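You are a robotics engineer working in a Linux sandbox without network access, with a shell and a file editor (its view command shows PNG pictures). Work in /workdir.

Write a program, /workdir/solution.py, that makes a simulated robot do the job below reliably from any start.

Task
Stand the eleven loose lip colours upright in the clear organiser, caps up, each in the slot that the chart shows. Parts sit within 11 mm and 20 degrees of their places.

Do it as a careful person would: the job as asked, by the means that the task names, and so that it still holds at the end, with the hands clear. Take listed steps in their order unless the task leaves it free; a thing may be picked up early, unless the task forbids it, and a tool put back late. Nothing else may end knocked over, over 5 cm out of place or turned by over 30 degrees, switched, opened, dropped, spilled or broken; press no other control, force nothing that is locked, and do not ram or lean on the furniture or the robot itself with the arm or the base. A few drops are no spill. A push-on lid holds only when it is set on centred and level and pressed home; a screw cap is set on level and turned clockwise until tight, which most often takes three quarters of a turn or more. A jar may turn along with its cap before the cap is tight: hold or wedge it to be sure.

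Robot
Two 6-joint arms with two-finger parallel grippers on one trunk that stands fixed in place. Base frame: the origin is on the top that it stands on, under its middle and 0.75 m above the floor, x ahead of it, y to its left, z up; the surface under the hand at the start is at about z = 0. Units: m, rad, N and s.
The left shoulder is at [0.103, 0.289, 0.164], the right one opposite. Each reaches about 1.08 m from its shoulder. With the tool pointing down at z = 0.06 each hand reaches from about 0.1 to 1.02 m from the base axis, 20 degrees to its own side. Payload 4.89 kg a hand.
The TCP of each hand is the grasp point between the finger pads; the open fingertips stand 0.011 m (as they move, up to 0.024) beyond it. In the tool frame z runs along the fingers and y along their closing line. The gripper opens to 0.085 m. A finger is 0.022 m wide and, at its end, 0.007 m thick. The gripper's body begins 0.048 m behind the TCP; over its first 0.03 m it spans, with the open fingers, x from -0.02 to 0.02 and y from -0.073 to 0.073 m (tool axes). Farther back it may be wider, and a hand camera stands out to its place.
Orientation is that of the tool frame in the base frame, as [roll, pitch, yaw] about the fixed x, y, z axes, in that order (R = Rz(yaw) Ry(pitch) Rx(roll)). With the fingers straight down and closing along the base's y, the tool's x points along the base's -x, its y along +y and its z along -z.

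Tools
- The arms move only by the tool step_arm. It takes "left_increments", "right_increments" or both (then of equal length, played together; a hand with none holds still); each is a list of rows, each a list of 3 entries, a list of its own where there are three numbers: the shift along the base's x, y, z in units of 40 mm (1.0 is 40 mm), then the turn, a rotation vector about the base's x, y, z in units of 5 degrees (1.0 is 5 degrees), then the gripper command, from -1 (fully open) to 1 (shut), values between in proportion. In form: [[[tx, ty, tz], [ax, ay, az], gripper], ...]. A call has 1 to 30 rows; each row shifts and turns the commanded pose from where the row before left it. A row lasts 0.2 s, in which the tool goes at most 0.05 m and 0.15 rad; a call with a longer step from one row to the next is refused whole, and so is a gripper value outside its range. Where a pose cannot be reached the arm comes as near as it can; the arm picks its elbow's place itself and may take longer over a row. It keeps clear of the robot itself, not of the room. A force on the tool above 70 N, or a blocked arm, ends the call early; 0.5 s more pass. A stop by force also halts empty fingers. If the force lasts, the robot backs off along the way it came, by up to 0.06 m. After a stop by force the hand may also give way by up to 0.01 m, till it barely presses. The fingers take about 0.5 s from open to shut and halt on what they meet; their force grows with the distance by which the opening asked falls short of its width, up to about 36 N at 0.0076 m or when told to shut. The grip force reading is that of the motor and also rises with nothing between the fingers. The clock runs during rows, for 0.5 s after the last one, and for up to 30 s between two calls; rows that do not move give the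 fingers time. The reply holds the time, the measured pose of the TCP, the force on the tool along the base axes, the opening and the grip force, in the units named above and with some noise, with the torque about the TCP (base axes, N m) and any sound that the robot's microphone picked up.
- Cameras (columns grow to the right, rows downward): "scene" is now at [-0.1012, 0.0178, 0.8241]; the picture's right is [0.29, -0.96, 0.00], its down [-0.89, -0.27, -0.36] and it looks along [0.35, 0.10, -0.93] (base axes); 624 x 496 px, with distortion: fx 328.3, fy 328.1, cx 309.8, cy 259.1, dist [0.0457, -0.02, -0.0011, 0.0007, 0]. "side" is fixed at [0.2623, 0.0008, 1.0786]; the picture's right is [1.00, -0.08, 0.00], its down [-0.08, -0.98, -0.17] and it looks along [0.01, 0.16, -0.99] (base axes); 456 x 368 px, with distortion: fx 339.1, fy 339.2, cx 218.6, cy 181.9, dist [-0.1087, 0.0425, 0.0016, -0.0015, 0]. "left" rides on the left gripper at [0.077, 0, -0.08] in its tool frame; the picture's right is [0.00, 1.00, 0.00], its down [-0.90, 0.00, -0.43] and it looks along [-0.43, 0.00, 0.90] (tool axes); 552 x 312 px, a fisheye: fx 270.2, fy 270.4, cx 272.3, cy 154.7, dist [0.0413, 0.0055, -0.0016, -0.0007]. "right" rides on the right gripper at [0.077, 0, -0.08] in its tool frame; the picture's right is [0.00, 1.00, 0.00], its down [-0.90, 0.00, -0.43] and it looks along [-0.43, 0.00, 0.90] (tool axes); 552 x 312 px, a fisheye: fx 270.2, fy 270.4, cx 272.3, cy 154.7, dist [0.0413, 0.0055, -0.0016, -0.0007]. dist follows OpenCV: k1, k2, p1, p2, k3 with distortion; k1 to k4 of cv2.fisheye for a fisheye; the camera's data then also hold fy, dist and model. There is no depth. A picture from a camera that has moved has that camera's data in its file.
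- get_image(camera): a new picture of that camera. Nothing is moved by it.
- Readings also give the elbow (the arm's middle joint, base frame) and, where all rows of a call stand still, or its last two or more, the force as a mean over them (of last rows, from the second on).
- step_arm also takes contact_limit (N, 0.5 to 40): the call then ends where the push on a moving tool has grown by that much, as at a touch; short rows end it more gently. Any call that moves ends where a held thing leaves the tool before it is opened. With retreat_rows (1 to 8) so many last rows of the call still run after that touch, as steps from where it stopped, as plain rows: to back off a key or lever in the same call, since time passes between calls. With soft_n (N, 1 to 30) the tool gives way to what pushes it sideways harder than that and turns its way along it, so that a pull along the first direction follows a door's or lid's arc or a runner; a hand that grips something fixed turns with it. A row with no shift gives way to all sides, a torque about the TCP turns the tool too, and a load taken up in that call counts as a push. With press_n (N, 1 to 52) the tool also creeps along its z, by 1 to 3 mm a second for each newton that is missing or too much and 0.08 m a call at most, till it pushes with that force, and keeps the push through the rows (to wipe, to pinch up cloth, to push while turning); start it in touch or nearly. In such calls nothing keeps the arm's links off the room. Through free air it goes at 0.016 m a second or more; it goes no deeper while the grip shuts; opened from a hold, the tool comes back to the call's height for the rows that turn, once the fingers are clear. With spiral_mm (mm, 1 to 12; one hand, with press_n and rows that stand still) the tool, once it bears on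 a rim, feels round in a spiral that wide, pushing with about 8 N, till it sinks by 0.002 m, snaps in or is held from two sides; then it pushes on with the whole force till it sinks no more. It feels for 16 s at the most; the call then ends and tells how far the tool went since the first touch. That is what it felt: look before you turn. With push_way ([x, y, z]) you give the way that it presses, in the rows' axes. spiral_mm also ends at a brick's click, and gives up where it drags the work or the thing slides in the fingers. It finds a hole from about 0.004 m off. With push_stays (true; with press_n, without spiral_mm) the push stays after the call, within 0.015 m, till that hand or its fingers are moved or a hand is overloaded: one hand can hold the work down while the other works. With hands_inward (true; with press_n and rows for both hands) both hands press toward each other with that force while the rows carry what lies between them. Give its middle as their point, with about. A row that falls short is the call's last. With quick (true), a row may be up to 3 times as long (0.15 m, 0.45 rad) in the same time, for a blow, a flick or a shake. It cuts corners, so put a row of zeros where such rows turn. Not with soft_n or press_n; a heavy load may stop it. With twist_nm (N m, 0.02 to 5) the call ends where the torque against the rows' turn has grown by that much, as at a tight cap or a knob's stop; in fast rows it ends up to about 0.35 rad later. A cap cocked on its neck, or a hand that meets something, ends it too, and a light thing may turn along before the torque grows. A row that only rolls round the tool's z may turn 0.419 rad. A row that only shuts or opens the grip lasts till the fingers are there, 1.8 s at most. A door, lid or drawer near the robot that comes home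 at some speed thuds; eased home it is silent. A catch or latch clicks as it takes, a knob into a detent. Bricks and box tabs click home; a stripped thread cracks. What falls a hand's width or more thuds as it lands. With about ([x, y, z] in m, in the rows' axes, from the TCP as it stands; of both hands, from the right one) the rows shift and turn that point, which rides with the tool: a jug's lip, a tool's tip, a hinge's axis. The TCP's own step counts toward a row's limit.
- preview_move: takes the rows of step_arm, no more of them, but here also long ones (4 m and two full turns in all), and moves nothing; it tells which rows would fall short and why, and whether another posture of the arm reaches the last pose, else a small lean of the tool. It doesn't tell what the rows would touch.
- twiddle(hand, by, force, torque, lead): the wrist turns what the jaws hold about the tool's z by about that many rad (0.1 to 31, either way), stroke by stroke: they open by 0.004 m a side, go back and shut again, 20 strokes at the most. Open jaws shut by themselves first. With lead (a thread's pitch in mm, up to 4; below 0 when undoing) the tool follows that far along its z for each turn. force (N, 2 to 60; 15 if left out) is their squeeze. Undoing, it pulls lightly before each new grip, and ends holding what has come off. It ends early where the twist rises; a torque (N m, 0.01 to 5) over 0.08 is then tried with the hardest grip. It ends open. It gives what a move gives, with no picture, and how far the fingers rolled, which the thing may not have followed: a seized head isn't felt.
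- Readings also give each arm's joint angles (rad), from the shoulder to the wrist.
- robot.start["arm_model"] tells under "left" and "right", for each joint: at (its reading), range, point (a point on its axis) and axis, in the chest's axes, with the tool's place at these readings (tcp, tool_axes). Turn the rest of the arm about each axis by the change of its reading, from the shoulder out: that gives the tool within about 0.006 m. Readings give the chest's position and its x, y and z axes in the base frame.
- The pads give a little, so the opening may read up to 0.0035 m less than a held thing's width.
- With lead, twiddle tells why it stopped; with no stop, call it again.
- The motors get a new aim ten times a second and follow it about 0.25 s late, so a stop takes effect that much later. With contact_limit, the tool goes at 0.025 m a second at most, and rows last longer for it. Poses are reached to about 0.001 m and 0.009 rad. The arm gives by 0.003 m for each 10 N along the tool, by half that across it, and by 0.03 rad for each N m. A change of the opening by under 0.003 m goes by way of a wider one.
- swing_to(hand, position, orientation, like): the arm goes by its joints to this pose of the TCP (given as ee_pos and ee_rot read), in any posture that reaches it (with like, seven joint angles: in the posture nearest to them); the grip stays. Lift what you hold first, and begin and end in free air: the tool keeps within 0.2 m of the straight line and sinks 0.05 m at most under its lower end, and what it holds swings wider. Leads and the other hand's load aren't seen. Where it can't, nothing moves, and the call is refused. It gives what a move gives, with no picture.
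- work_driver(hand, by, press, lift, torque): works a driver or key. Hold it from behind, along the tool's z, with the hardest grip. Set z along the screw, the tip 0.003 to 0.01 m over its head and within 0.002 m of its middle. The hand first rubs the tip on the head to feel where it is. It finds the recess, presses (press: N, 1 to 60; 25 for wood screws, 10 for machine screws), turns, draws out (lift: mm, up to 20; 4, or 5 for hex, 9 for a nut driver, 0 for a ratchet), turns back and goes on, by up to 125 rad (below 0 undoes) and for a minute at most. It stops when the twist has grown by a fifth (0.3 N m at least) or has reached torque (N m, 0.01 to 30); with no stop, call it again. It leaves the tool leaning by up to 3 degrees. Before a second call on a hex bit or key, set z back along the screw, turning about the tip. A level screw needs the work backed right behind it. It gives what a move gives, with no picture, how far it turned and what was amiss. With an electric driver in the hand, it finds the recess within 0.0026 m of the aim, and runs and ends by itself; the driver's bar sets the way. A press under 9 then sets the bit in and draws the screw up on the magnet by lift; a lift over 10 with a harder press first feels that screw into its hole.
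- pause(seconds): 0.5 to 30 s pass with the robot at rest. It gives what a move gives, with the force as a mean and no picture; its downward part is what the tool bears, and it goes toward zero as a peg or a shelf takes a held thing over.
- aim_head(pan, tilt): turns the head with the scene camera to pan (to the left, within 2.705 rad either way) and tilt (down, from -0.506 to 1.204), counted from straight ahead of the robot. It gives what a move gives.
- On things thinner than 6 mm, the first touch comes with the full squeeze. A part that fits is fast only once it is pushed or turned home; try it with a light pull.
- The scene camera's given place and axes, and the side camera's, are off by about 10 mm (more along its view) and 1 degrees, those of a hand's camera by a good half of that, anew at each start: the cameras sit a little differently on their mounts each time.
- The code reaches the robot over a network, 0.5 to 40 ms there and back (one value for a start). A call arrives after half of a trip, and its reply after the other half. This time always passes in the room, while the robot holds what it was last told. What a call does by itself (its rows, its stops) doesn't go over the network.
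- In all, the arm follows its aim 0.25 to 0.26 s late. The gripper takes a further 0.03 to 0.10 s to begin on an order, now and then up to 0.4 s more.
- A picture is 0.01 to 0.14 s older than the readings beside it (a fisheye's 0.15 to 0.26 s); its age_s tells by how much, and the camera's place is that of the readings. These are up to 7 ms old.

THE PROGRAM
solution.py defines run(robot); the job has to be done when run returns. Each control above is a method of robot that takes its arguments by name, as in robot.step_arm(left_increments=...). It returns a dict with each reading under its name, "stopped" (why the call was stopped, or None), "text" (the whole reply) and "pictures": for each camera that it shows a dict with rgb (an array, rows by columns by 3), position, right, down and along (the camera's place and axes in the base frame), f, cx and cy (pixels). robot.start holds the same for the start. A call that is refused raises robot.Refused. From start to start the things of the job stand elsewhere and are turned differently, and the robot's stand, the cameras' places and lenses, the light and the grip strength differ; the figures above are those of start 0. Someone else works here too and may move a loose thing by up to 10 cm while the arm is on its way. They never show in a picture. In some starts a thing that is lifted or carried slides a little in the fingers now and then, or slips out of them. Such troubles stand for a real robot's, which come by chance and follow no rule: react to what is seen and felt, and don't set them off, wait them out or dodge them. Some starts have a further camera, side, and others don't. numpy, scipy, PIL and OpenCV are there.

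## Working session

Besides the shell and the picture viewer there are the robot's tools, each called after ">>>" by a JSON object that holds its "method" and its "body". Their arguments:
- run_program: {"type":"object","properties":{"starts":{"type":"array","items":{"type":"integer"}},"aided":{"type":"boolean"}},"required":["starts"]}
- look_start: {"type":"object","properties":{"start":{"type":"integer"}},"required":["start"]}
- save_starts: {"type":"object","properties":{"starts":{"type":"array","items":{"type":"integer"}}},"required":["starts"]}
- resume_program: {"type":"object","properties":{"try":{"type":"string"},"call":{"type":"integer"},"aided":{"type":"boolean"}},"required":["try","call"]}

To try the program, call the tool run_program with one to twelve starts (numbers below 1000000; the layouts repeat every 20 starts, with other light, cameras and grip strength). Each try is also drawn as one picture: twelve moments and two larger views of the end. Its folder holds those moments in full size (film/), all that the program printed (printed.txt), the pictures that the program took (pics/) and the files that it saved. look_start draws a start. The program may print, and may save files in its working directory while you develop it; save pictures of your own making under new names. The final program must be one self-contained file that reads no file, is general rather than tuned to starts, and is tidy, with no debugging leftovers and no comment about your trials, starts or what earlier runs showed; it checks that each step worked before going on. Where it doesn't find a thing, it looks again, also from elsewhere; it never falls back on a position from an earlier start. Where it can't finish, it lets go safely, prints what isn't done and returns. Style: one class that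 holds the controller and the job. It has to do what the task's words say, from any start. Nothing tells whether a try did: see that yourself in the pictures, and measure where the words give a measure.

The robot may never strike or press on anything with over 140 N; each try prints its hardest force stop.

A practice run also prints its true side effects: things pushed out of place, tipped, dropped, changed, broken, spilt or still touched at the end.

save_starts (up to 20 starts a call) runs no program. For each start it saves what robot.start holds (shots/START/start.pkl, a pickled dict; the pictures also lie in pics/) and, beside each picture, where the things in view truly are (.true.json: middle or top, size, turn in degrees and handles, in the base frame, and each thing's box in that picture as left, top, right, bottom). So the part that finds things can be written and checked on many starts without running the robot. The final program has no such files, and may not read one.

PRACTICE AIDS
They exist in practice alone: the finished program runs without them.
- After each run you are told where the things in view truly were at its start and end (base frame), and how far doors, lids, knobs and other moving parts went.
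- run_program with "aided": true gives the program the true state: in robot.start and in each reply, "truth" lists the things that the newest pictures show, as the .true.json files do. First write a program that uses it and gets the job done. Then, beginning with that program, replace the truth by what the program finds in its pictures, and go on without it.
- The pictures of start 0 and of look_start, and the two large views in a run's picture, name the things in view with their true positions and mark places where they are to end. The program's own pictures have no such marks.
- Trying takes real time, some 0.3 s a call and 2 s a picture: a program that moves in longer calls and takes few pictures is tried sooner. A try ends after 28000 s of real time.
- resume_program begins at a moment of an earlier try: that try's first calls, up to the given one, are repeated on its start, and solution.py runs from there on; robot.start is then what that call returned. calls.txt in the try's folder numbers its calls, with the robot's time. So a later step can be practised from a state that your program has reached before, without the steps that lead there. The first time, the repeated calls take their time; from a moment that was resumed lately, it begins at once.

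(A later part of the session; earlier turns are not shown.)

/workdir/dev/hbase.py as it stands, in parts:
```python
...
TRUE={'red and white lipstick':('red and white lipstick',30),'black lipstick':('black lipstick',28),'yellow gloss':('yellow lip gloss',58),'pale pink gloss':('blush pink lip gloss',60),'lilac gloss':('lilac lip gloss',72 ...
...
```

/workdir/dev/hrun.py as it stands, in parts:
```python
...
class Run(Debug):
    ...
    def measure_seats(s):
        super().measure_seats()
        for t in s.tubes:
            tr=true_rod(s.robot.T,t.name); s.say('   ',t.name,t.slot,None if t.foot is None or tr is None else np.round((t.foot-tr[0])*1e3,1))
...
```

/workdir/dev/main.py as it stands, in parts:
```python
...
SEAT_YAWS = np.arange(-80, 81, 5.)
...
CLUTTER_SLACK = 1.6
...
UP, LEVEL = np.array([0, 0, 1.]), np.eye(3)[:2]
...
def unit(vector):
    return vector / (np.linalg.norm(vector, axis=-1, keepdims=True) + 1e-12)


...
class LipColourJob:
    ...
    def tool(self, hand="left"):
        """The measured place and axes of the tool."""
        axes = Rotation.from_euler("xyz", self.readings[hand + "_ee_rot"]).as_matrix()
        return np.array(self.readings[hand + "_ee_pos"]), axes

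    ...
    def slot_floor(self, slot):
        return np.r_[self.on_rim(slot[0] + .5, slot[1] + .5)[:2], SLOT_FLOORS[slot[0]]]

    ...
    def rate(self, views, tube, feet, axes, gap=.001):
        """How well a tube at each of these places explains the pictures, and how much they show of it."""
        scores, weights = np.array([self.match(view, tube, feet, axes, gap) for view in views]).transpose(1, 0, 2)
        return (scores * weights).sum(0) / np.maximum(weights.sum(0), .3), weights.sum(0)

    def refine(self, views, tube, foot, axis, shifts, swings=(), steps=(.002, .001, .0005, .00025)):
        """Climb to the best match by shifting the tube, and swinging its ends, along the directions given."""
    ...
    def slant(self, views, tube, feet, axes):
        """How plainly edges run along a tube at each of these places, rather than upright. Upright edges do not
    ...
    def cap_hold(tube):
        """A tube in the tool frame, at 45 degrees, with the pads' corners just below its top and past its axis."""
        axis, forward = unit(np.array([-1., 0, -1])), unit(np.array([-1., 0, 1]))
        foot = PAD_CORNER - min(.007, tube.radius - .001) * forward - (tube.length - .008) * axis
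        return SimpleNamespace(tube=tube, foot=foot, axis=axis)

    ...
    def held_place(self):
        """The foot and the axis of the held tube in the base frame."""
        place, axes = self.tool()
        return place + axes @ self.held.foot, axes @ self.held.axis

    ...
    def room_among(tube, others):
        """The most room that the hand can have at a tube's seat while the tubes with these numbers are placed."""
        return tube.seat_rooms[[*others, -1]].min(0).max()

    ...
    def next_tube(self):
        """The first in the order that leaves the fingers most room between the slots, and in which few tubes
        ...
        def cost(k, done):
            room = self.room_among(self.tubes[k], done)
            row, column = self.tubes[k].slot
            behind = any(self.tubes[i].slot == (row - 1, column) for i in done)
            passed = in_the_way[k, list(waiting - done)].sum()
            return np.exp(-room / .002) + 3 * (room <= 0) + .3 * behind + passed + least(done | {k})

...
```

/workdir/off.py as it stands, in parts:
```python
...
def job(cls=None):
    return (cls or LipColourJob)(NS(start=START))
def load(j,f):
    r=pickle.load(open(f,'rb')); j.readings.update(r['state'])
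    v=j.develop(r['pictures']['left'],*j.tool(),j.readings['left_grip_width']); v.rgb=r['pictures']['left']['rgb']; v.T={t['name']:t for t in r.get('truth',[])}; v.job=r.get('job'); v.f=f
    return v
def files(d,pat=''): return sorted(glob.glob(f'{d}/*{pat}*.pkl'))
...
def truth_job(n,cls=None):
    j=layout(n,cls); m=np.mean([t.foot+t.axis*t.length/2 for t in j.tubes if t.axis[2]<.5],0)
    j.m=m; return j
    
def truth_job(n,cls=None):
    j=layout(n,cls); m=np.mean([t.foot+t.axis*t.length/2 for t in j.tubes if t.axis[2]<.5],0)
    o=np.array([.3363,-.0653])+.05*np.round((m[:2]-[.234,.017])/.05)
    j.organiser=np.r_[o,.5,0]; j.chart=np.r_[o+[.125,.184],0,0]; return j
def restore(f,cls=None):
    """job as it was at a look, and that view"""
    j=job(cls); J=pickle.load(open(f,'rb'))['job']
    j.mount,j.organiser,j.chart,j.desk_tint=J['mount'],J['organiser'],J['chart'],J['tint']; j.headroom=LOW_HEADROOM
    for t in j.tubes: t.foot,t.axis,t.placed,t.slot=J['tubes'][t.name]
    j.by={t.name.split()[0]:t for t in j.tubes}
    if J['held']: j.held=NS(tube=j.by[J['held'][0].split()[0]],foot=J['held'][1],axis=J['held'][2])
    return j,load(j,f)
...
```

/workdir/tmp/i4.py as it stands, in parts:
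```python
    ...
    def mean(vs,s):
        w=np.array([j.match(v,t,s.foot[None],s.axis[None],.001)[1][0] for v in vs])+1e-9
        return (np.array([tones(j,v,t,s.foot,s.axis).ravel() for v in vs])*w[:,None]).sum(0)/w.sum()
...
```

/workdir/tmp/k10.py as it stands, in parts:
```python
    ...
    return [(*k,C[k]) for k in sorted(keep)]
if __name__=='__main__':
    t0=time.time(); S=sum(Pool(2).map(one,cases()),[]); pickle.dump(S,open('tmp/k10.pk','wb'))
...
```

View /workdir/tmp/k13.png

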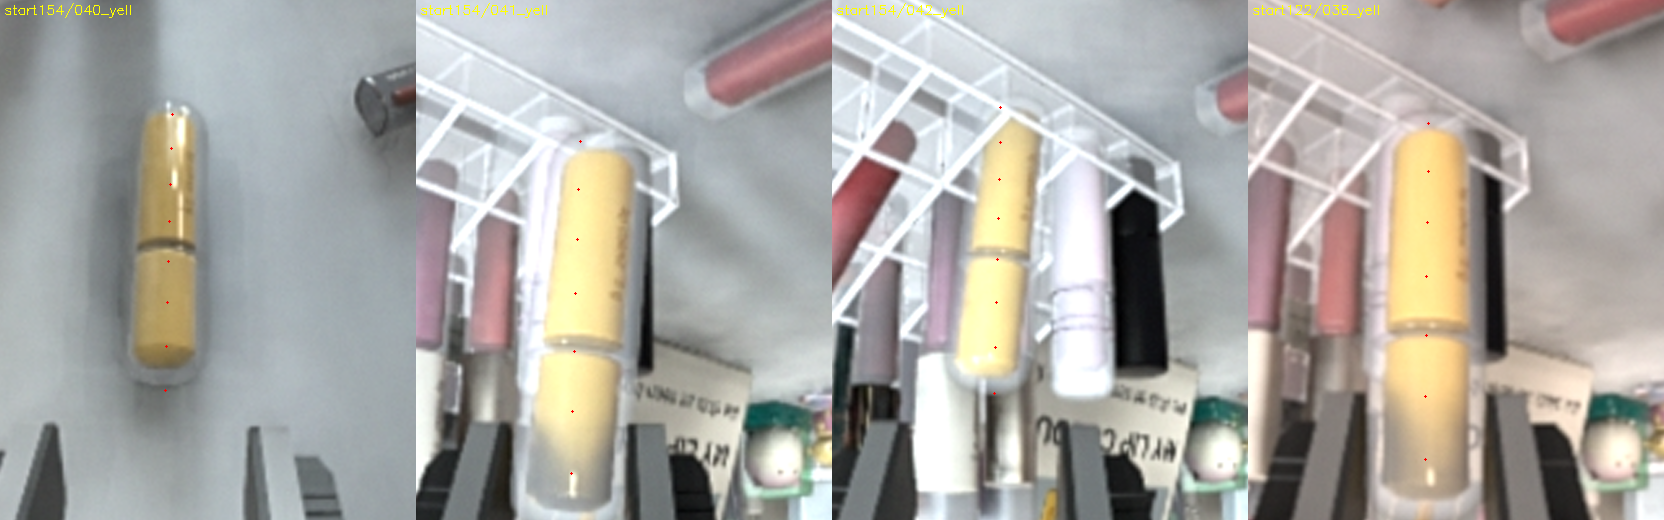

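```bash
cd /workdir; cat > tmp/k14.py <<'EOF'
from off import *
R={}
for d in sorted(glob.glob('runs/02[2-9]_*')+glob.glob('runs/03[0-9]_*')):
    for f in files(d):
        try: r=pickle.load(open(f,'rb'))
        except Exception: continue
        if not r.get('job') or not r['job'].get('held') or not r.get('truth'): continue
        j,v=restore(f); v.slack=CLUTTER_SLACK; t=j.held.tube; foot,axis=j.held_place(); x=v.T.get(TRUE[t.name][0])
        if axis[2]<.9 or x is None: continue
        side=j.tool()[1][:,1]; sk=np.arange(-16,17)*.0005
        feet=foot+sk[:,None]*side; axes=unit(axis*(t.length-.008)-sk[:,None]*side)
        s=j.rate([v],t,feet,axes)[0]; h=TRUE[t.name][1]/2e3
        true=(x['centre']-foot-h*axis)@side*(t.length-.008)/(t.length-.008-h)
        R.setdefault(t.name,[]).append((sk[s.argmax()]*1e3,true*1e3,s.max()/s[16],s.max()/s[abs(sk)<.0016].max(),x['tilt']))
for n,v in R.items():
    v=np.array(v); e=v[:,0]-v[:,1]
    print(n[:6],len(v),'true sd %.1f max %.1f | err mean %.1f sd %.1f max %.1f |'%(v[:,1].std(),abs(v[:,1]).max(),e.mean(),e.std(),abs(e).max()),*['%.1f/%.1f x%.2f'%(a[0],a[1],a[3]) for a in v if max(abs(a[0]),abs(a[1]))>2.2])
EOF
python tmp/k14.py
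cat > tmp/k15.py <<'EOF'
from off import *
def plan(n,rep):
    s=src
    for o,w in rep: assert o in s,o; s=s.replace(o,w)
    g={}; exec(s,g); j=truth_job(n,g['LipColourJob']); j.measure_seats(); out=[]
    while t:=j.next_tube():
        P={k for k,o in enumerate(j.tubes) if o.placed}
        out.append('%s %.1f@%d'%(t.name[:4],j.room_among(t,P)*1e3,SEAT_YAWS[t.seat_rooms[[*P,-1]].min(0).argmax()])); t.placed=True; t.foot,t.axis=j.slot_floor(t.slot),UP
    return ' '.join(out)
if __name__=='__main__':
    O="min(.007, tube.radius - .001) * forward - (tube.length - .008) * axis"
    for w in (O,"min(.007, tube.radius - .001) * forward - (tube.length - .008 - .007*('yellow' in tube.name)) * axis","min(.007, tube.radius - .001) * forward - (tube.length - .008 - .007*('yellow' in tube.name)-.005*('pale' in tube.name)) * axis"):
        for r in ([],[("room = self.room_among(self.tubes[k], done)","room = self.room_among(self.tubes[k], done) - max(self.tubes[k].radius - .009, 0) * 2")]):
            print(plan(14,[(O,w)]+r))
        print()
EOF
python tmp/k15.py
```

```text
red an 43 true sd 50.5 max 335.1 | err mean -7.9 sd 50.8 max 337.1 | -2.0/335.1 x1.01 2.5/-1.5 x1.01 -1.5/-2.7 x1.00 2.5/0.4 x1.03 4.0/1.4 x1.14 -4.0/-0.8 x1.09 4.5/0.9 x1.06 5.0/2.1 x1.02 -5.5/-3.9 x1.31 -3.0/-0.5 x1.11 3.0/1.9 x1.03 -3.0/0.2 x1.07 -2.5/-0.8 x1.07
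rose g 42 true sd 1.1 max 2.6 | err mean -0.2 sd 1.3 max 3.1 | -2.5/-0.7 x1.08 1.5/2.5 x1.00 -2.5/-0.5 x1.02 -3.0/0.1 x1.07 2.5/1.0 x1.05 3.0/1.9 x1.02 -3.0/-2.0 x1.02 -3.0/-0.6 x1.10 -0.5/-2.6 x1.00 3.0/1.9 x1.02
black  43 true sd 1.0 max 2.5 | err mean 0.3 sd 0.9 max 1.6 | -2.5/-0.9 x1.01 2.5/2.1 x1.06 -3.0/-1.4 x1.01 -1.0/-2.3 x1.00 -3.0/-2.5 x1.01
mauve  43 true sd 1.1 max 2.7 | err mean -0.5 sd 1.7 max 6.7 | -6.0/-2.7 x1.03 3.0/1.4 x1.05 -3.5/-1.5 x1.08 -7.5/-0.8 x1.09 3.0/0.8 x1.06 -3.0/-2.3 x1.07 -3.0/-0.1 x1.02 2.5/-0.1 x1.06 -2.5/-1.6 x1.04 -5.0/-2.4 x1.10 3.0/0.6 x1.04 -2.5/-1.7 x1.04 -2.5/-1.3 x1.03 -2.5/0.3 x1.03 -2.5/-2.2 x1.02
yellow 43 true sd 1.7 max 5.2 | err mean 0.2 sd 1.5 max 4.8 | -3.5/-5.2 x1.04 3.0/-1.8 x1.07 -3.0/-2.3 x1.06 3.0/0.4 x1.04 -3.0/-1.3 x1.06 2.5/0.9 x1.00 -3.0/0.6 x1.02 -3.5/-0.8 x1.03 1.5/2.4 x1.00 0.0/-2.4 x1.00 -3.0/-3.3 x1.02 -3.0/-2.3 x1.02 4.5/4.9 x1.34
grey g 47 true sd 0.8 max 1.8 | err mean -0.6 sd 0.9 max 3.1 | -2.5/-1.8 x1.03 -2.5/-0.7 x1.01 -2.5/-1.4 x1.02
coral  35 true sd 1.1 max 3.1 | err mean -0.1 sd 1.4 max 3.1 | 4.0/1.3 x1.05 3.0/0.9 x1.03 -5.5/-3.1 x1.22 -2.5/-0.8 x1.01 2.5/1.7 x1.01 -3.5/-1.7 x1.01
pale p 46 true sd 1.2 max 2.8 | err mean -0.0 sd 1.6 max 4.1 | -1.0/2.2 x1.00 3.5/1.9 x1.05 2.5/-0.2 x1.01 2.5/2.5 x1.00 3.0/-0.0 x1.06 3.0/0.9 x1.01 1.5/2.3 x1.00 3.0/1.5 x1.04 3.5/1.0 x1.10 2.5/1.8 x1.01 3.0/2.4 x1.00 0.0/2.8 x1.00
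nude g 39 true sd 0.9 max 2.4 | err mean -0.6 sd 0.9 max 2.2 | -3.0/-2.4 x1.01 -2.5/-0.6 x1.02 -2.5/-1.8 x1.04
cherry 40 true sd 0.8 max 2.5 | err mean -0.7 sd 1.3 max 4.2 | -2.5/-1.0 x1.04 -2.5/-0.4 x1.03 -3.0/-0.4 x1.09 -3.5/0.7 x1.11 -3.0/-0.7 x1.06 -3.0/-1.6 x1.04 -3.0/-1.0 x1.03 -3.0/-2.5 x1.05 -3.5/-0.9 x1.09
lilac  37 true sd 1.0 max 2.6 | err mean -0.1 sd 0.8 max 2.9 | 1.5/2.6 x1.00 -3.5/-0.6 x1.07
red  27.7@0 rose 11.0@0 blac 24.1@0 mauv 3.6@-35 cora 3.1@-35 pale 4.1@45 yell 3.0@45 grey 2.2@35 cher 9.3@-20 nude 8.6@-15 lila 1.5@40
red  27.7@0 rose 11.0@0 mauv 3.6@-35 yell 14.0@-5 pale 5.8@-65 blac 11.2@-80 grey 2.2@35 cher 9.3@-20 cora 2.2@-30 nude 8.6@-15 lila 1.5@40

red  27.7@0 rose 11.0@0 mauv 3.6@-35 yell 14.0@-5 pale 5.8@-65 blac 11.2@-80 grey 2.2@35 cher 9.3@-20 cora 2.2@-30 nude 8.6@-15 lila 1.5@40
red  27.7@0 rose 11.0@0 mauv 3.6@-35 yell 14.0@-5 pale 5.8@-65 blac 11.2@-80 grey 2.2@35 cher 9.3@-20 cora 2.2@-30 nude 8.6@-15 lila 1.5@40

red  27.7@0 rose 11.0@0 mauv 3.6@-35 yell 14.0@-5 pale 5.8@-65 blac 11.2@-80 grey 2.2@35 cher 9.3@-20 cora 2.2@-30 nude 8.6@-15 lila 1.5@40
red  27.7@0 rose 11.0@0 mauv 3.6@-35 yell 14.0@-5 pale 5.8@-65 blac 11.2@-80 grey 2.2@35 cher 9.3@-20 cora 2.2@-30 nude 8.6@-15 lila 1.5@40
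```

```bash
cd /workdir; cat > tmp/k16.py <<'EOF'
from off import *
R={}
for d in sorted(glob.glob('runs/02[2-9]_*')+glob.glob('runs/03[0-9]_*')):
    for f in files(d):
        try: r=pickle.load(open(f,'rb'))
        except Exception: continue
        if not r.get('job') or not r['job'].get('held') or not r.get('truth'): continue
        j,v=restore(f); v.slack=CLUTTER_SLACK; t=j.held.tube; foot,axis=j.held_place(); x=v.T.get(TRUE[t.name][0])
        if axis[2]<.9 or x is None: continue
        side=j.tool()[1][:,1]; sk=np.arange(-20,21)*.0005; L=t.length-.008; h=TRUE[t.name][1]/2e3
        true=(x['centre']-foot-h*axis)@side*L/(L-h)
        if abs(true)>.03: continue
        axes=unit(axis*L-sk[:,None]*side)
        a=j.slant([v],t,foot+sk[:,None]*side,axes); b=j.slant([v],t,foot+t.length/2*(axis-axes),axes)
        q=j.refine([v],t,foot,axis,[side],[side],steps=(.001,.0005,.00025))
        R.setdefault(t.name,[]).append((true*1e3,sk[a.argmax()]*1e3,sk[b.argmax()]*1e3,-(q.axis@side)*L*1e3,(q.foot-foot)@side*1e3,a.max(),x['tilt']))
for n,v in R.items():
    v=np.array(v); e=v[:,1:5]-v[:,:1]
    print(n[:6],len(v),'rms',np.sqrt((e**2).mean(0)).round(1),'max',abs(e).max(0).round(1),'|',*['%.1f(t%d)/%.1f,%.1f s%.2f;'%(a[0],a[6],a[1],a[4],a[5]) for a in v if max(abs(a[0]),abs(a[1]))>2.9])
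EOF
python tmp/k16.py
```

```text
red an 42 rms [5.  4.6 3.6 1.9] max [ 8.8 10.2 13.5  3.3] | 0.7(t0)/-7.5,2.7 s0.01; -2.7(t2)/-6.5,-2.0 s0.01; 1.4(t1)/8.0,-1.7 s0.01; 0.9(t1)/7.0,-1.0 s0.01; 0.9(t1)/-5.5,-1.5 s0.04; 0.4(t1)/8.0,2.7 s0.01; 1.0(t0)/5.5,-1.5 s0.01; -0.5(t1)/-5.0,-2.5 s0.02; 1.4(t1)/7.5,-1.3 s0.01; 0.3(t0)/-6.5,-0.7 s0.02; -1.8(t1)/-10.0,0.2 s0.01; -0.4(t0)/-3.0,-2.0 s0.01; 0.9(t1)/-5.5,-1.2 s0.02; 2.1(t1)/5.5,-1.2 s0.02; 0.2(t0)/-6.0,-1.7 s0.02; 0.1(t0)/-3.5,-1.0 s0.02; 0.3(t1)/6.5,-0.2 s0.01; -3.9(t4)/-3.0,-3.0 s0.02; 0.9(t0)/9.5,1.2 s0.05; 1.1(t0)/9.5,-1.0 s0.03; -1.2(t1)/-3.0,0.3 s0.01; 1.4(t0)/-4.0,-0.2 s0.01; -0.6(t0)/-5.5,0.5 s0.02; 0.2(t0)/7.5,-2.7 s0.01; 1.3(t2)/-3.0,-0.2 s0.01; -1.9(t2)/-6.0,-1.2 s0.01; 0.2(t0)/9.0,-0.2 s0.03; -0.8(t1)/5.5,-2.2 s0.01;
rose g 42 rms [4.3 2.1 1.1 1. ] max [8.9 6.3 2.9 2.1] | 0.5(t1)/4.0,-0.2 s0.02; 0.4(t0)/3.0,-0.5 s0.01; 0.6(t1)/3.0,0.3 s0.01; -0.8(t1)/-7.0,0.7 s0.03; 2.5(t2)/5.5,1.5 s0.05; -0.9(t0)/4.0,-1.5 s0.01; -0.1(t1)/3.0,0.3 s0.01; 1.8(t0)/-6.5,1.5 s0.02; 1.1(t0)/4.0,1.7 s0.00; 1.9(t1)/-7.0,0.7 s0.05; -0.5(t0)/4.0,-1.2 s0.01; 2.1(t1)/-6.0,0.2 s0.03; -1.4(t1)/-5.5,-1.8 s0.05; 0.1(t1)/-7.0,-2.0 s0.04; -0.3(t0)/-3.0,-1.3 s0.02; 0.2(t0)/5.0,1.0 s0.01; 1.0(t1)/-5.0,0.5 s0.01; 1.9(t1)/-4.5,1.2 s0.01; 0.3(t1)/-3.5,-1.7 s0.02; 0.1(t0)/-4.5,-0.8 s0.04; -0.6(t1)/-6.0,-1.8 s0.02; 0.1(t0)/-8.0,-1.5 s0.04; 0.6(t0)/3.5,-0.8 s0.01; 0.4(t0)/-3.0,1.0 s0.01; 1.4(t0)/-4.0,0.0 s0.01; 1.9(t1)/-4.5,1.2 s0.01; 0.1(t0)/4.5,-0.0 s0.01;
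black  43 rms [1.6 0.8 1.  0.8] max [4.1 1.6 3.4 1.8] | 2.1(t3)/3.0,2.2 s0.02; -1.4(t2)/-3.0,-1.0 s0.06; -0.6(t0)/3.5,0.5 s0.00; -1.0(t1)/-3.0,-1.0 s0.00; -0.8(t1)/-3.5,-0.5 s0.01; -1.6(t1)/-4.0,-1.5 s0.04; -1.0(t1)/-3.5,0.0 s0.03; -1.1(t1)/-3.0,0.2 s0.02; -2.1(t2)/-4.5,-1.0 s0.04;
mauve  43 rms [2.2 1.2 2.5 1.4] max [5.2 5.1 6.8 3.6] | -1.6(t1)/3.5,-1.2 s0.02; -1.3(t1)/-4.5,-2.0 s0.01; 0.4(t0)/3.0,-1.0 s0.01; -0.9(t0)/-4.5,-1.7 s0.00; -0.3(t0)/3.0,-0.5 s0.00; -1.3(t1)/-5.5,-1.7 s0.02; 0.2(t0)/-4.0,-1.5 s0.00; -0.6(t1)/-4.0,-0.7 s0.00; -2.2(t1)/3.0,-3.7 s0.00;
yellow 43 rms [1.5 0.8 3.5 1.3] max [ 4.8  2.  10.6  3.7] | -2.0(t1)/-5.5,-1.0 s0.01; -5.2(t4)/-8.0,-2.8 s0.06; 0.4(t17)/3.0,-0.3 s0.03; -1.7(t2)/-6.5,-1.0 s0.03; -2.0(t1)/-5.0,-4.7 s0.01; -2.2(t2)/-3.5,-0.2 s0.03; -3.3(t3)/-2.0,-3.5 s0.04; -2.3(t2)/-5.5,-3.2 s0.05; 4.9(t4)/4.0,3.2 s0.07;
grey g 47 rms [1.9 1.7 2.4 0.9] max [8.2 5.1 4.5 2.6] | 1.0(t1)/3.0,2.2 s0.01; -0.2(t0)/3.0,-0.2 s0.01; -0.7(t1)/7.5,-0.5 s0.00; 0.6(t0)/4.0,2.0 s0.01; -0.2(t0)/-3.0,-1.0 s0.01; 1.3(t1)/3.5,0.5 s0.01; 0.9(t1)/3.0,1.7 s0.02;
coral  35 rms [1.1 1.  2.4 1.7] max [2.8 2.1 6.8 5.3] | 0.9(t1)/3.0,1.2 s0.01; -3.1(t2)/-2.0,-5.5 s0.00; -1.6(t1)/-4.0,-2.5 s0.02;
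pale p 46 rms [0.8 0.8 4.5 1.7] max [2.  1.9 7.3 3.2] | 1.0(t1)/3.0,1.8 s0.00;
nude g 39 rms [1.2 1.2 0.9 0.8] max [3.6 3.1 2.2 1.7] | -2.4(t1)/-3.0,-3.5 s0.02;
cherry 40 rms [1.4 0.8 1.5 1.3] max [3.6 1.9 2.9 3.2] | 0.2(t1)/3.5,-1.2 s0.01; -0.4(t1)/-4.0,-1.0 s0.02; -1.1(t1)/-3.0,-1.5 s0.01; -1.0(t0)/-3.5,-2.0 s0.03; -0.8(t0)/-3.0,-2.0 s0.01; -2.5(t2)/-3.0,-2.7 s0.03;
lilac  37 rms [1.4 1.1 1.6 0.6] max [3.5 2.  2.9 1.2] | -1.4(t1)/-3.5,-1.0 s0.01; 2.6(t2)/3.5,2.5 s0.01; 0.8(t1)/3.0,1.2 s0.01; -1.2(t1)/-4.5,-0.5 s0.01;
```

```bash
cd /workdir && ls dev tmp | head -120 && wc -l dev/main.py solution.py && cat mk.sh ed.py
```

```text
dev:
__pycache__
final_v10.py
final_v11.py
final_v7.py
final_v8.py
hbase.py
hdata.py
hdrop.py
hlean.py
hreach.py
hres.py
hrun.py
hshort.py
hx.py
main.py
v1.py
v10.py
v11.py
v2.py
v3.py
v4.py
v5.py
v6.py
v7.py
v8.py
v9.py

tmp:
C1.pk
D.pk
L.pk
L2.pk
R.pk
a.png
a.txt
a1.py
a10.py
a11.py
a12.py
a13.py
a2.py
a3.py
a4.py
a5.py
a6.py
a7.py
a8.py
a9.py
b.png
b.txt
b1.py
b2.py
c.png
c1.py
c2.py
cal.pk
cal0.npy
cal2.pk
cal3.pk
cases.pk
d1.py
d2.py
d3.py
d4.py
ds.py
e.py
e1.py
e2.py
e3.py
e4.py
e5.py
e6.py
e7.py
e8.py
e9.py
f1.py
f1.txt
fin.py
final12.png
final_028.png
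final_034.png
final_035.png
fr.py
g1.py
g2.py
g3.py
g3_023_start19.png
g3_023_start33.png
g4.py
g5.py
g6.py
g7.py
g8.py
h1.pk
h1.py
h2.pk
h2.py
h3.py
h3_A.pk
h3_B.pk
h3_BC.pk
h3_BCE.pk
h3_BCEW.pk
i1.png
i1.py
i2.py
i3.py
i4.py
i5.pk
i5.py
i6.png
i6.py
i7.png
i7.py
j1.py
j10.py
j11.png
j11.py
j12.py
  1580 dev/main.py
  1541 solution.py
  3121 total
#!/bin/bash
cd /workdir; cat dev/main.py > solution.py; for h in "$@"; do cat dev/$h.py >> solution.py; done; python -m py_compile solution.py
"""tiny editing helper: replace methods of dev/main.py by name"""
import re
P='/workdir/dev/main.py'
def span(s,name):
    m=re.search(r'^(    @\w+\n)?    def %s\('%name,s,re.M); assert m,name
    e=re.compile(r'^(    @|    def |    # -----|def )',re.M).search(s,m.end()); return m.start(),e.start()
def put(name,text):
    s=open(P).read(); a,b=span(s,name); t=text.strip('\n')
    open(P,'w').write(s[:a]+(t+'\n\n'+('\n' if s[b:].startswith('def ') else '') if t else '')+s[b:])
def after(name,text):
    s=open(P).read(); a,b=span(s,name); open(P,'w').write(s[:b]+text.strip('\n')+'\n\n'+s[b:])
def sub(old,new):
    s=open(P).read(); assert s.count(old)==1,(s.count(old),old); open(P,'w').write(s.replace(old,new))
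```

```bash
cd /workdir && sed -n 1,420p dev/main.py
```

```text
"""Stand the eleven loose lip colours in the clear organiser, caps up, as the chart shows.

The right arm is parked and the left one does the work, guided by its hand camera. A lying
tube is first laid on a free part of the desk, then taken by its cap with the hand at 45 degrees,
so that a quarter turn of the hand stands it up. Every move is checked beforehand against a model
of the hand and of the things seen, and every step is checked afterwards.

A pose is [x, y, z, yaw, tilt]: the TCP in metres, then degrees. At tilt 0 the fingers point down;
a positive tilt swings them toward the yaw direction, with the camera underneath.
A tone is (brightness, red, blue), as logarithms relative to the bare desk.
"""
from copy import copy
from functools import lru_cache
from itertools import islice, product
from types import SimpleNamespace

import cv2
import numpy as np
from scipy.ndimage import map_coordinates, maximum_filter
from scipy.optimize import least_squares, linear_sum_assignment
from scipy.spatial import cKDTree
from scipy.spatial.distance import cdist
from scipy.spatial.transform import Rotation

# Diameter, length and height of the seam under the cap, then the coloured bands from the foot up:
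# from, to, width (all in mm) and tone.
TUBES = {
    "red and white lipstick": (20, 73, 28, [(0, 28, 20, -.35, .53, -.04), (28, 73, 20, .08, .01, 0)]),
    "black lipstick": (19, 69, 26, [(0, 69, 19, -1.4, 0, .02)]),
    "yellow gloss": (22, 83, 49, [(6, 48, 15.5, -.06, .13, -.28), (48, 78, 15.5, -.03, .12, -.27)]),
    "pale pink gloss": (18, 80, 50, [(3.5, 48.5, 14, 0, .1, .01), (48.5, 73.5, 12, -.05, .08, .03)]),
    "lilac gloss": (18, 95, 63.5, [(1.5, 18.5, 15, -.3, .085, .04), (18.5, 96.5, 17.5, -.35, .075, .18)]),
    "grey gloss": (17, 97, 34, [(11, 25.5, 6, -.52, .26, -.04), (25.5, 33, 16.5, -.52, .52, -.08),
                                (33, 96.5, 17, -.18, .02, .04)]),
    "rose gloss": (13, 95, 61.5, [(1, 39, 13, -.5, .53, -.01), (39, 62, 13, -.29, .26, 0),
                                  (62, 96, 13, -.11, .12, -.04)]),
    "mauve gloss": (15, 100, 64, [(7.5, 64, 11.5, -.18, .19, .055), (64, 101, 15, .04, .03, -.05)]),
    "coral gloss": (14, 97, 59.5, [(7, 59, 11.5, -.3, .38, -.045), (59, 97, 14, -.15, .07, -.09)]),
    "nude gloss": (13, 118, 75.5, [(0, 75.5, 13, -.13, .21, -.075), (75.5, 118, 13, -.14, .2, -.09)]),
    "cherry gloss": (15, 100, 64, [(7.5, 64, 11.5, -.37, .41, .005), (64, 101, 15, .02, .03, -.05)]),
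}

# The organiser: four rows of six slots under a rim that rises toward the back.
PITCH = np.array([.02588, .02616])
FRONT_RIM, RIM_RISE = .0177, .461
SLOT_WIDTH, SLOT_FLOORS = .024, (.003, .008)
BACK_ROW_TOPS = {2: .119, 3: .149}

# The chart: its lean, the width of a cell, the spans of the front and the second row up its face,
# and the tones of each drawing in two stretches above the foot of its cell.
CHART_LEAN, CHART_CELL = 71, .0517
CHART_ROWS = ((.09, .205), (.221, .339))
CHART_HEIGHTS = np.r_[np.linspace(.016, .028, 5), np.linspace(.038, .047, 5)]
DRAWINGS = {
    "red and white lipstick": (-.15, .5, -.06, .15, .08, -.02),
    "black lipstick": (-1.16, .05, 0, -1.17, .05, 0),
    "yellow gloss": (-.27, .26, -.8, -.2, .23, -.75),
    "pale pink gloss": (.08, .22, .07, .05, .22, .07),
    "lilac gloss": (-.08, .1, .14, -.1, .1, .19),
    "grey gloss": (-.4, .48, -.06, -.02, .15, .06),
    "rose gloss": (-.4, .6, 0, -.24, .35, .01),
    "mauve gloss": (-.3, .41, .13, -.3, .4, .13),
    "coral gloss": (-.39, .72, -.09, -.38, .71, -.09),
    "nude gloss": (.03, .24, -.06, .03, .24, -.06),
    "cherry gloss": (-.66, .95, .09, -.67, .96, .09),
}

# The hand, in the tool frame.
FULL_OPENING = .085
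PAD_HALF, PAD_TIP = .011, .0243
PAD_CORNER = np.array([-PAD_HALF, 0, PAD_TIP])
CAMERA = np.array([.077, 0, -.08])
SIGHT = np.array([-.32, 0, .947])
FINGER_BOXES = np.array([[(-.011, 0, -.014), (.011, .0072, PAD_TIP)], [(-.0075, 0, -.014), (.0075, .0135, .0185)],
                         [(-.014, -.002, -.034), (.014, .034, -.013)]])
BODY_BOXES = np.array([[(-.02, -.073, -.085), (.02, .073, -.034)], [(-.056, -.04, -.14), (.065, .04, -.068)],
                       [(.06, -.018, -.1), (.096, .018, -.062)], [(-.045, -.045, -.3), (.045, .045, -.14)]])
WRIST_BACK, WRIST_LINK, WRIST_SIDE, WRIST_RADIUS = .242, .1, .134, .058
# The arm's root, with the margin that it keeps round itself: aside from its axis, height and radius.
SHOULDER_BALLS = np.array([(0, .05, .1), (0, .12, .085), (.04, .163, .085), (.1, .163, .085), (.158, .163, .085),
                           (.138, .23, .075), (.138, .3, .075)])
POST = np.array([-.08, 0])

# Free play of the open fingers round a tube, and the lengths of rows for free, close and feeling moves.
GRIP_PLAY, RELEASE_PLAY = .012, .004
BRISK, CAREFUL, FEELING = .035, .01, .0015
TOUCH_FORCE = 3
# Places where a tube may be laid for the grip on its cap (ahead and left of the organiser) and the ways
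# that it may point there, and places on which the search for a missing tube looks.
STAGES = list(product((.05, .07, .025, -.02), (.19, .24, .15, .29)))
STAGE_TURNS = (75, 90, 55, 165, -15)
SEARCH_SPOTS = [(-.09, .28), (-.09, .06), (-.09, -.16), (.03, .22), (-.22, .14), (-.22, -.1), (.03, -.2), (-.02, 0)]
# How high the hand keeps over the desk while a tube may stand unseen on it, and otherwise.
HIGH_HEADROOM, LOW_HEADROOM = .085, .02
SEAT_YAWS = np.arange(-80, 81, 5.)
# The yaws, tilts and distances from which the organiser is looked over, and how much more than on the
# open desk tones may stray there.
REVIEW_ANGLES = [(0, -5, .26), (-50, 28, .21), (-25, 15, .21), (0, 42, .21), (25, 15, .21), (50, 28, .21)]
CLUTTER_SLACK = 1.6
UPRIGHT, PLAIN_SLANT = np.cos(np.radians(17)), .045
MOST_FAILURES = 6

UP, LEVEL = np.array([0, 0, 1.]), np.eye(3)[:2]
TONES = np.array([[1 / 3, 1 / 3, 1 / 3], [1, -1, 0], [0, -1, 1]], np.float32)


def heading(degrees):
    angle = np.radians(degrees)
    return np.stack([np.cos(angle), np.sin(angle), 0 * angle], -1)


def bearing(vector):
    return np.degrees(np.arctan2(vector[..., 1], vector[..., 0]))


def unit(vector):
    return vector / (np.linalg.norm(vector, axis=-1, keepdims=True) + 1e-12)


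def tool_axes(yaw, tilt):
    turn = Rotation.from_euler("ZY", np.stack([yaw, np.negative(tilt)], -1), degrees=True)
    return turn.as_matrix() * [-1, 1, -1]


def shifted(pose, shift):
    return np.r_[pose[:3] + shift, pose[3:]]


def sample(image, pixels):
    return cv2.remap(image, pixels.astype(np.float32), None, cv2.INTER_LINEAR)


def likeness(tone, wanted, slack):
    """How well a tone agrees with the wanted one, from 0 to 1."""
    colour = np.abs(wanted[1:])
    spread = np.r_[.25 + .15 * abs(wanted[0]), .025 + .16 * colour + .04 * colour.max() - .02 * wanted[0]]
    return np.exp(-.5 * (((tone - wanted) / (slack * spread)) ** 2).sum(-1))


def contrast(difference):
    """How distinct a difference of tones is, from 0 to 1."""
    size = np.linalg.norm(difference / [.2, .06, .06], axis=-1)
    return size / (size + .7)


class LipColourJob:
    """The controller and the job. A step that fails raises RuntimeError, and the job takes it up anew."""

    def __init__(self, robot):
        self.robot = robot
        self.readings = dict(robot.start)
        self.base = np.array(robot.start["arm_model"]["left"]["point"][0]) * [1, 1, 0]
        self.opening = {"left": FULL_OPENING, "right": FULL_OPENING}
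        self.mount = np.zeros(6)
        self.desk_tint = None
        self.organiser = None
        self.chart = None
        self.headroom = HIGH_HEADROOM
        self.held = None
        self.tubes = []
        for name, (diameter, length, seam, bands) in TUBES.items():
            bands = np.array(bands) / [1e3, 1e3, 1e3, 1, 1, 1]
            self.tubes.append(SimpleNamespace(
                name=name, radius=diameter / 2e3, length=length / 1e3, seam=seam / 1e3,
                bands=bands, key_band=np.hypot(bands[:, 4], bands[:, 5]).argmax(),
                foot=None, axis=None, last_seen=None, ruled_out=[],
                slot=None, seat_rooms=None, placed=False, stuck=False, failures=0))

    # ------------------------------------------------------------------ moving

    def tool(self, hand="left"):
        """The measured place and axes of the tool."""
        axes = Rotation.from_euler("xyz", self.readings[hand + "_ee_rot"]).as_matrix()
        return np.array(self.readings[hand + "_ee_pos"]), axes

    def pose(self, hand="left"):
        """The measured pose, with the yaw wound up as far as the wrist is."""
        place, axes = self.tool(hand)
        yaw, pitch, _ = Rotation.from_matrix(axes * [-1, 1, -1]).as_euler("ZYX", degrees=True)
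        joints = np.degrees(self.readings[hand + "_joint angles"])
        wound = (joints[-1] - joints[0]) * (1 if hand == "left" else -1)
        return np.r_[place, yaw + 360 * round((wound - yaw) / 360), -pitch]

    @staticmethod
    def subdivide(path, step, turn):
        """Poses in small steps along a path, with a rest at each corner."""
        poses = []
        for a, b in zip(path, path[1:]):
            count = np.ceil(max(np.linalg.norm(b[:3] - a[:3]) / step, np.linalg.norm(b[3:] - a[3:]) / turn))
            poses += list(np.linspace(a, b, int(count) + 1)) if count else []
        return np.array(poses or path[:1])

    def grip_command(self, hand):
        return float(np.clip(1 - 2 * self.opening[hand] / FULL_OPENING, -1, 1))

    def rows(self, path, step, turn, hand="left"):
        poses = self.subdivide([self.pose(hand)] + list(path), step, turn)
        axes = tool_axes(poses[:, 3], poses[:, 4])
        axes[0] = self.tool(hand)[1]
        return [[((b[:3] - a[:3]) / .04).tolist(),
                 (Rotation.from_matrix(new @ old.T).as_rotvec(degrees=True) / 5).tolist(), self.grip_command(hand)]
                for a, b, old, new in zip(poses, poses[1:], axes, axes[1:])]

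    def play(self, rows, hand="left", **options):
        """Play rows; tell whether they were stopped, and notice a tube that has gone."""
        stopped = None
        for first in range(0, len(rows), 30):
            reply = self.robot.step_arm(**{hand + "_increments": rows[first:first + 30]}, **options)
            self.readings.update(reply)
            stopped = reply["stopped"] or "short by" in reply["text"]
            if stopped:
                break
        if self.held and not self.has(self.held.tube):
            tube = self.held.tube
            tube.last_seen = self.held_place()[0] + tube.length / 2 * self.held_place()[1]
            tube.foot = self.held = None
            self.set_opening(2 * tube.radius + RELEASE_PLAY)
            raise RuntimeError(f"the {tube.name} left the fingers")
        return bool(stopped)

    def move(self, path, step=BRISK, hand="left"):
        self.play(self.rows(path, step, 7, hand), hand)
        error = self.pose(hand) - path[-1]
        if np.linalg.norm(error[:3]) > .008 or np.abs(error[3:]).max() > 3:
            raise RuntimeError(f"the {hand} arm did not get where it was sent")

    def slide(self, *legs, **options):
        """Shift the tool without turning it; each leg is a shift and the length of its rows."""
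        rows = []
        for shift, step in legs:
            count = max(int(np.ceil(np.linalg.norm(shift) / step)), 1)
            rows += [[(shift / count / .04).tolist(), [0, 0, 0], self.grip_command("left")]] * count
        return self.play(rows, **options)

    def feel(self, point, step):
        """Bring the TCP gently to a point; tells whether it met something. A true touch comes again at once."""
        touch = None
        for _ in range(5):
            if not self.slide((point - self.tool()[0], step), contact_limit=TOUCH_FORCE):
                return False
            if touch is not None and np.linalg.norm(self.tool()[0] - touch) < .0012:
                break
            touch, step = self.tool()[0], min(step, FEELING)
        return True

    def set_opening(self, width):
        if width != self.opening["left"]:
            self.opening["left"] = width
            self.play([[[0, 0, 0], [0, 0, 0], self.grip_command("left")]])

    def has(self, tube):
        return abs(self.readings["left_grip_width"] - 2 * tube.radius) < .0035

    def objection(self, path):
        """Why the arm could not follow a path; empty where it can."""
        rows = next((rows for rows in (self.rows(path, step, 300 * step) for step in (.03, .05, .08, .15, .3))
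                     if len(rows) <= 30), None)
        try:
            text = self.robot.preview_move(left_increments=rows)["text"] if rows else ""
        except self.robot.Refused:
            return "refused"
        return text if "short" in text else ""

    # ------------------------------------------------------------------ keeping clear

    @staticmethod
    def hand_boxes(opening):
        finger = FINGER_BOXES + [0, opening / 2, 0]
        return np.concatenate([finger, np.sort(finger * [1, -1, 1], axis=1), BODY_BOXES])

    @staticmethod
    def tube_balls(foot, axis, radius, length, margin=0):
        """A tube as balls (x, y, z, radius): a string along its axis and a ring at either end."""
        string = foot + np.linspace(radius, length - radius, int(length / .005))[:, None] * axis
        across = unit(np.cross(axis, [.6, .5, .62]))
        ring = heading(np.arange(0, 360, 36)) @ [across, np.cross(axis, across), axis] * (radius - .002)
        rings = np.vstack([foot + .002 * axis + ring, foot + (length - .002) * axis + ring])
        return np.vstack([np.insert(string, 3, radius + margin, 1), np.insert(rings, 3, .002 + margin, 1)])

    def on_rim(self, row, column, organiser=None):
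        """Points of the rim's plane, counted in slots from the front and from the left."""
        x, y, yaw, rise = self.organiser if organiser is None else organiser
        back, left = np.asarray(row)[..., None] * PITCH[0], (3 - np.asarray(column)[..., None]) * PITCH[1]
        return [x, y, FRONT_RIM + rise] + back * (heading(yaw) + RIM_RISE * UP) + left * heading(yaw + 90)

    def slot_floor(self, slot):
        return np.r_[self.on_rim(slot[0] + .5, slot[1] + .5)[:2], SLOT_FLOORS[slot[0]]]

    def rim_grid(self, points):
        """The row and the column over which points lie."""
        across = heading(self.organiser[2] + np.array([0, -90])).T / PITCH
        return np.moveaxis((points - self.on_rim(0, 0)) @ across, -1, 0)

    def is_behind_walls(self, points):
        row, column = self.rim_grid(points)
        low = points[..., 2] < FRONT_RIM + RIM_RISE * PITCH[0] * (row - .3)
        return low & (abs(row - 2) < 2) & (abs(column - 3) < 3)

    def is_near_organiser(self, points, margin):
        row, column = self.rim_grid(np.array(points))
        return (np.maximum((abs(row - 2) - 2) * PITCH[0], (abs(column - 3) - 3) * PITCH[1]) < margin).any()

    def balls_of(self, tube, margin=0):
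        return self.tube_balls(tube.foot, tube.axis, tube.radius, tube.length, margin)

    def organiser_balls(self):
        """The organiser and the tubes in its back rows."""
        grid = np.array([(i, j) for i in range(13) for j in range(19) if i % 3 == 0 or j % 3 == 0]) / 3
        rim = self.on_rim(*grid.T)
        wall = rim[(grid[:, 0] == 0) | (grid[:, 1] % 6 == 0)] * [1, 1, .5]
        balls = [np.insert(np.vstack([rim, wall]), 3, .002, 1)]
        for (row, top), column in product(BACK_ROW_TOPS.items(), range(6)):
            foot = self.on_rim(row + .5, column + .5)
            balls.append(self.tube_balls(foot, UP, .009, top - foot[2], .002))
        return np.vstack(balls)

    def fixed_balls(self):
        """The organiser and the clutter at both ends of the desk."""
        x, y = self.organiser[:2]
        books = [(x + ahead, y + left, 0, .03) for ahead, left in product(np.arange(-.12, .16, .025), (.44, .48, .52))]
        toys = [(x + ahead, y - .43, .06, .07) for ahead in np.arange(-.04, .2, .04)]
        return np.vstack([self.organiser_balls(), books, toys])

    def obstacles(self, but=None):
        held = self.held and self.held.tube
        balls = [self.fixed_balls()] + [
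            self.balls_of(tube, 0 if not self.is_on_desk(tube) else .004 if tube.axis[2] > .5 else .001)
            for tube in self.tubes if tube.foot is not None and tube is not but and tube is not held]
        if self.headroom == HIGH_HEADROOM and any(tube.last_seen is not None for tube in self.missing()):
            balls.append([(*self.on_rim(row, column)[:2], .1, .03) for row, column in product((0, 1.5), range(7))])
        return np.vstack(balls)

    def wrist(self, poses):
        """Centres of balls that cover the wrist's links, and the direction that the arm points in."""
        along = tool_axes(poses[:, 3], poses[:, 4])[:, :, 2]
        centre = poses[:, :3] - WRIST_BACK * along
        span = np.linalg.norm((centre - self.base)[:, :2], axis=1)
        pointing = bearing(centre - self.base) + np.degrees(np.arcsin(np.minimum(WRIST_SIDE / span, 1)))
        side = heading(pointing + 90)
        link = WRIST_LINK * unit(np.cross(side, along))
        return np.stack([centre + k * link + j * WRIST_SIDE * side
                         for k, j in ((0, 0), (.5, 0), (1.2, 0), (1, .5), (1, 1))], 1), pointing

    def hand_gaps(self, poses, opening, centres, radii, most):
        """For each pose, how far the hand stays from some balls, up to a distance that is plenty."""
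        gaps = np.full(len(poses), most)
        local = (centres - poses[:, None, :3]) @ tool_axes(poses[:, 3], poses[:, 4])
        for low, high in self.hand_boxes(opening):
            pose, ball = np.nonzero(np.maximum(low[2] - local[..., 2], local[..., 2] - high[2]) < radii + most)
            outside = np.maximum(low - local[pose, ball], local[pose, ball] - high)
            distance = np.linalg.norm(np.maximum(outside, 0), axis=1) + np.minimum(outside.max(1), 0)
            np.minimum.at(gaps, pose, distance - radii[ball])
        return gaps

    def reach(self, poses):
        """Roughly how far each pose is inside the arm's reach: off its shoulder, both bases and the post
        between them, and short of full stretch and of the wrist's end stop."""
        centres, pointing = self.wrist(poses)
        own, other, post = [np.linalg.norm(centres[..., :2] - axis, axis=2)
                            for axis in (self.base[:2], self.base[:2] * [1, -1], POST)]
        shoulder = self.base + heading(pointing - 90)[:, None] * SHOULDER_BALLS[:, :1] + SHOULDER_BALLS[:, 1:2] * UP
        return np.min([self.hand_gaps(poses, .035, shoulder, SHOULDER_BALLS[:, 2], .15),
                       own[:, 0] - .22 - .5 * np.maximum(.33 - centres[:, 0, 2], 0), other.min(1) - .11,
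                       post.min(1) - .1, .81 - own[:, -1], (170 - np.abs(poses[:, 3] - pointing)) / 500], 0)

    def clearance(self, poses, opening, balls, held=None):
        """For each pose, how far the hand, the wrist and a held tube stay from the balls and the chart,
        and how high they stay over the desk."""
        places, axes = poses[:, :3], tool_axes(poses[:, 3], poses[:, 4])
        gaps = self.hand_gaps(poses, opening, balls[:, :3], balls[:, 3], .03)
        centres = self.wrist(poses)[0]
        radii = np.full(centres.shape[1], WRIST_RADIUS)
        if held:
            own = self.tube_balls(held.foot, held.axis, held.tube.radius, held.tube.length)
            centres = np.hstack([centres, places[:, None] + own[:, :3] @ axes.transpose(0, 2, 1)])
            radii = np.r_[radii, own[:, 3]]
        apart = np.array([(cdist(group, balls[:, :3]) - balls[:, 3]).min(1) for group in centres])
        gaps = np.minimum(gaps, (apart - radii).min(1))
        corners = np.array([corner for box in self.hand_boxes(opening) for corner in product(*box.T)])
        points = np.hstack([centres, places[:, None] + corners @ axes.transpose(0, 2, 1)])
        radii = np.r_[radii, np.zeros(len(corners))]
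        x, y, yaw = self.chart[:3] if self.chart is not None else self.organiser[:3] + [.125, 0, 0]
        facing = np.cos(np.radians(CHART_LEAN)) * UP - np.sin(np.radians(CHART_LEAN)) * heading(yaw)
        gaps = np.minimum(gaps, ((points - [x, y, 0]) @ facing - radii).min(1) - .008)
        return gaps, (points[..., 2] - radii).min(1)

    def room(self, poses, opening, balls, held=None, floor=-.002):
        """The clearance of poses; -1 for those that are too low or out of reach."""
        poses = np.array(poses)
        gaps, heights = self.clearance(poses, opening, balls, held)
        return np.where((self.reach(poses) > 0) & (heights > floor), gaps, -1)

    def finger_gap(self):
        return 2 * self.held.tube.radius if self.held else self.opening["left"]

    def is_clear(self, path, balls, margin):
        """A path has to keep a margin from everything and its headroom over the desk, though above its ends
        it may be as close and as low as they are."""
        poses = self.subdivide(path, .008, 4)
        reach = self.reach(poses)
        if reach.min() < min(reach[0], reach[-1], 0) - .002:
            return False
        gaps, heights = self.clearance(poses, self.finger_gap(), balls, self.held)
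        travel = np.r_[0, np.cumsum(np.linalg.norm(np.diff(poses, axis=0) * [1, 1, 0, .002, .002], axis=1))]

        def kept(values, plenty, slope):
            needed = np.minimum(values[0] + slope * travel, values[-1] + slope * (travel[-1] - travel))
            return (values >= np.minimum(needed - .0015, plenty - .001)).all()

        return kept(gaps, margin, .15) and kept(heights, self.headroom, .3)

    def route(self, goal, then=()):
        """The lowest clear way to a pose, from which the arm can go on through the poses given; or None."""
        here, balls, lane = self.pose(), self.obstacles(), self.organiser[0] - .06
        climbs = (.03, .06, 1) if abs(goal[2] - here[2]) > .06 else (1,)
        direct = []
        for lift, climb, detour in product((0, .02, .045, .08, .13, .2), climbs, range(4)):
            height = max(here[2], goal[2]) + lift
            first, last = [shifted(end, min(height - end[2], lift + climb) * UP) for end in (here, goal)]
            middle = (first + last) / 2
```

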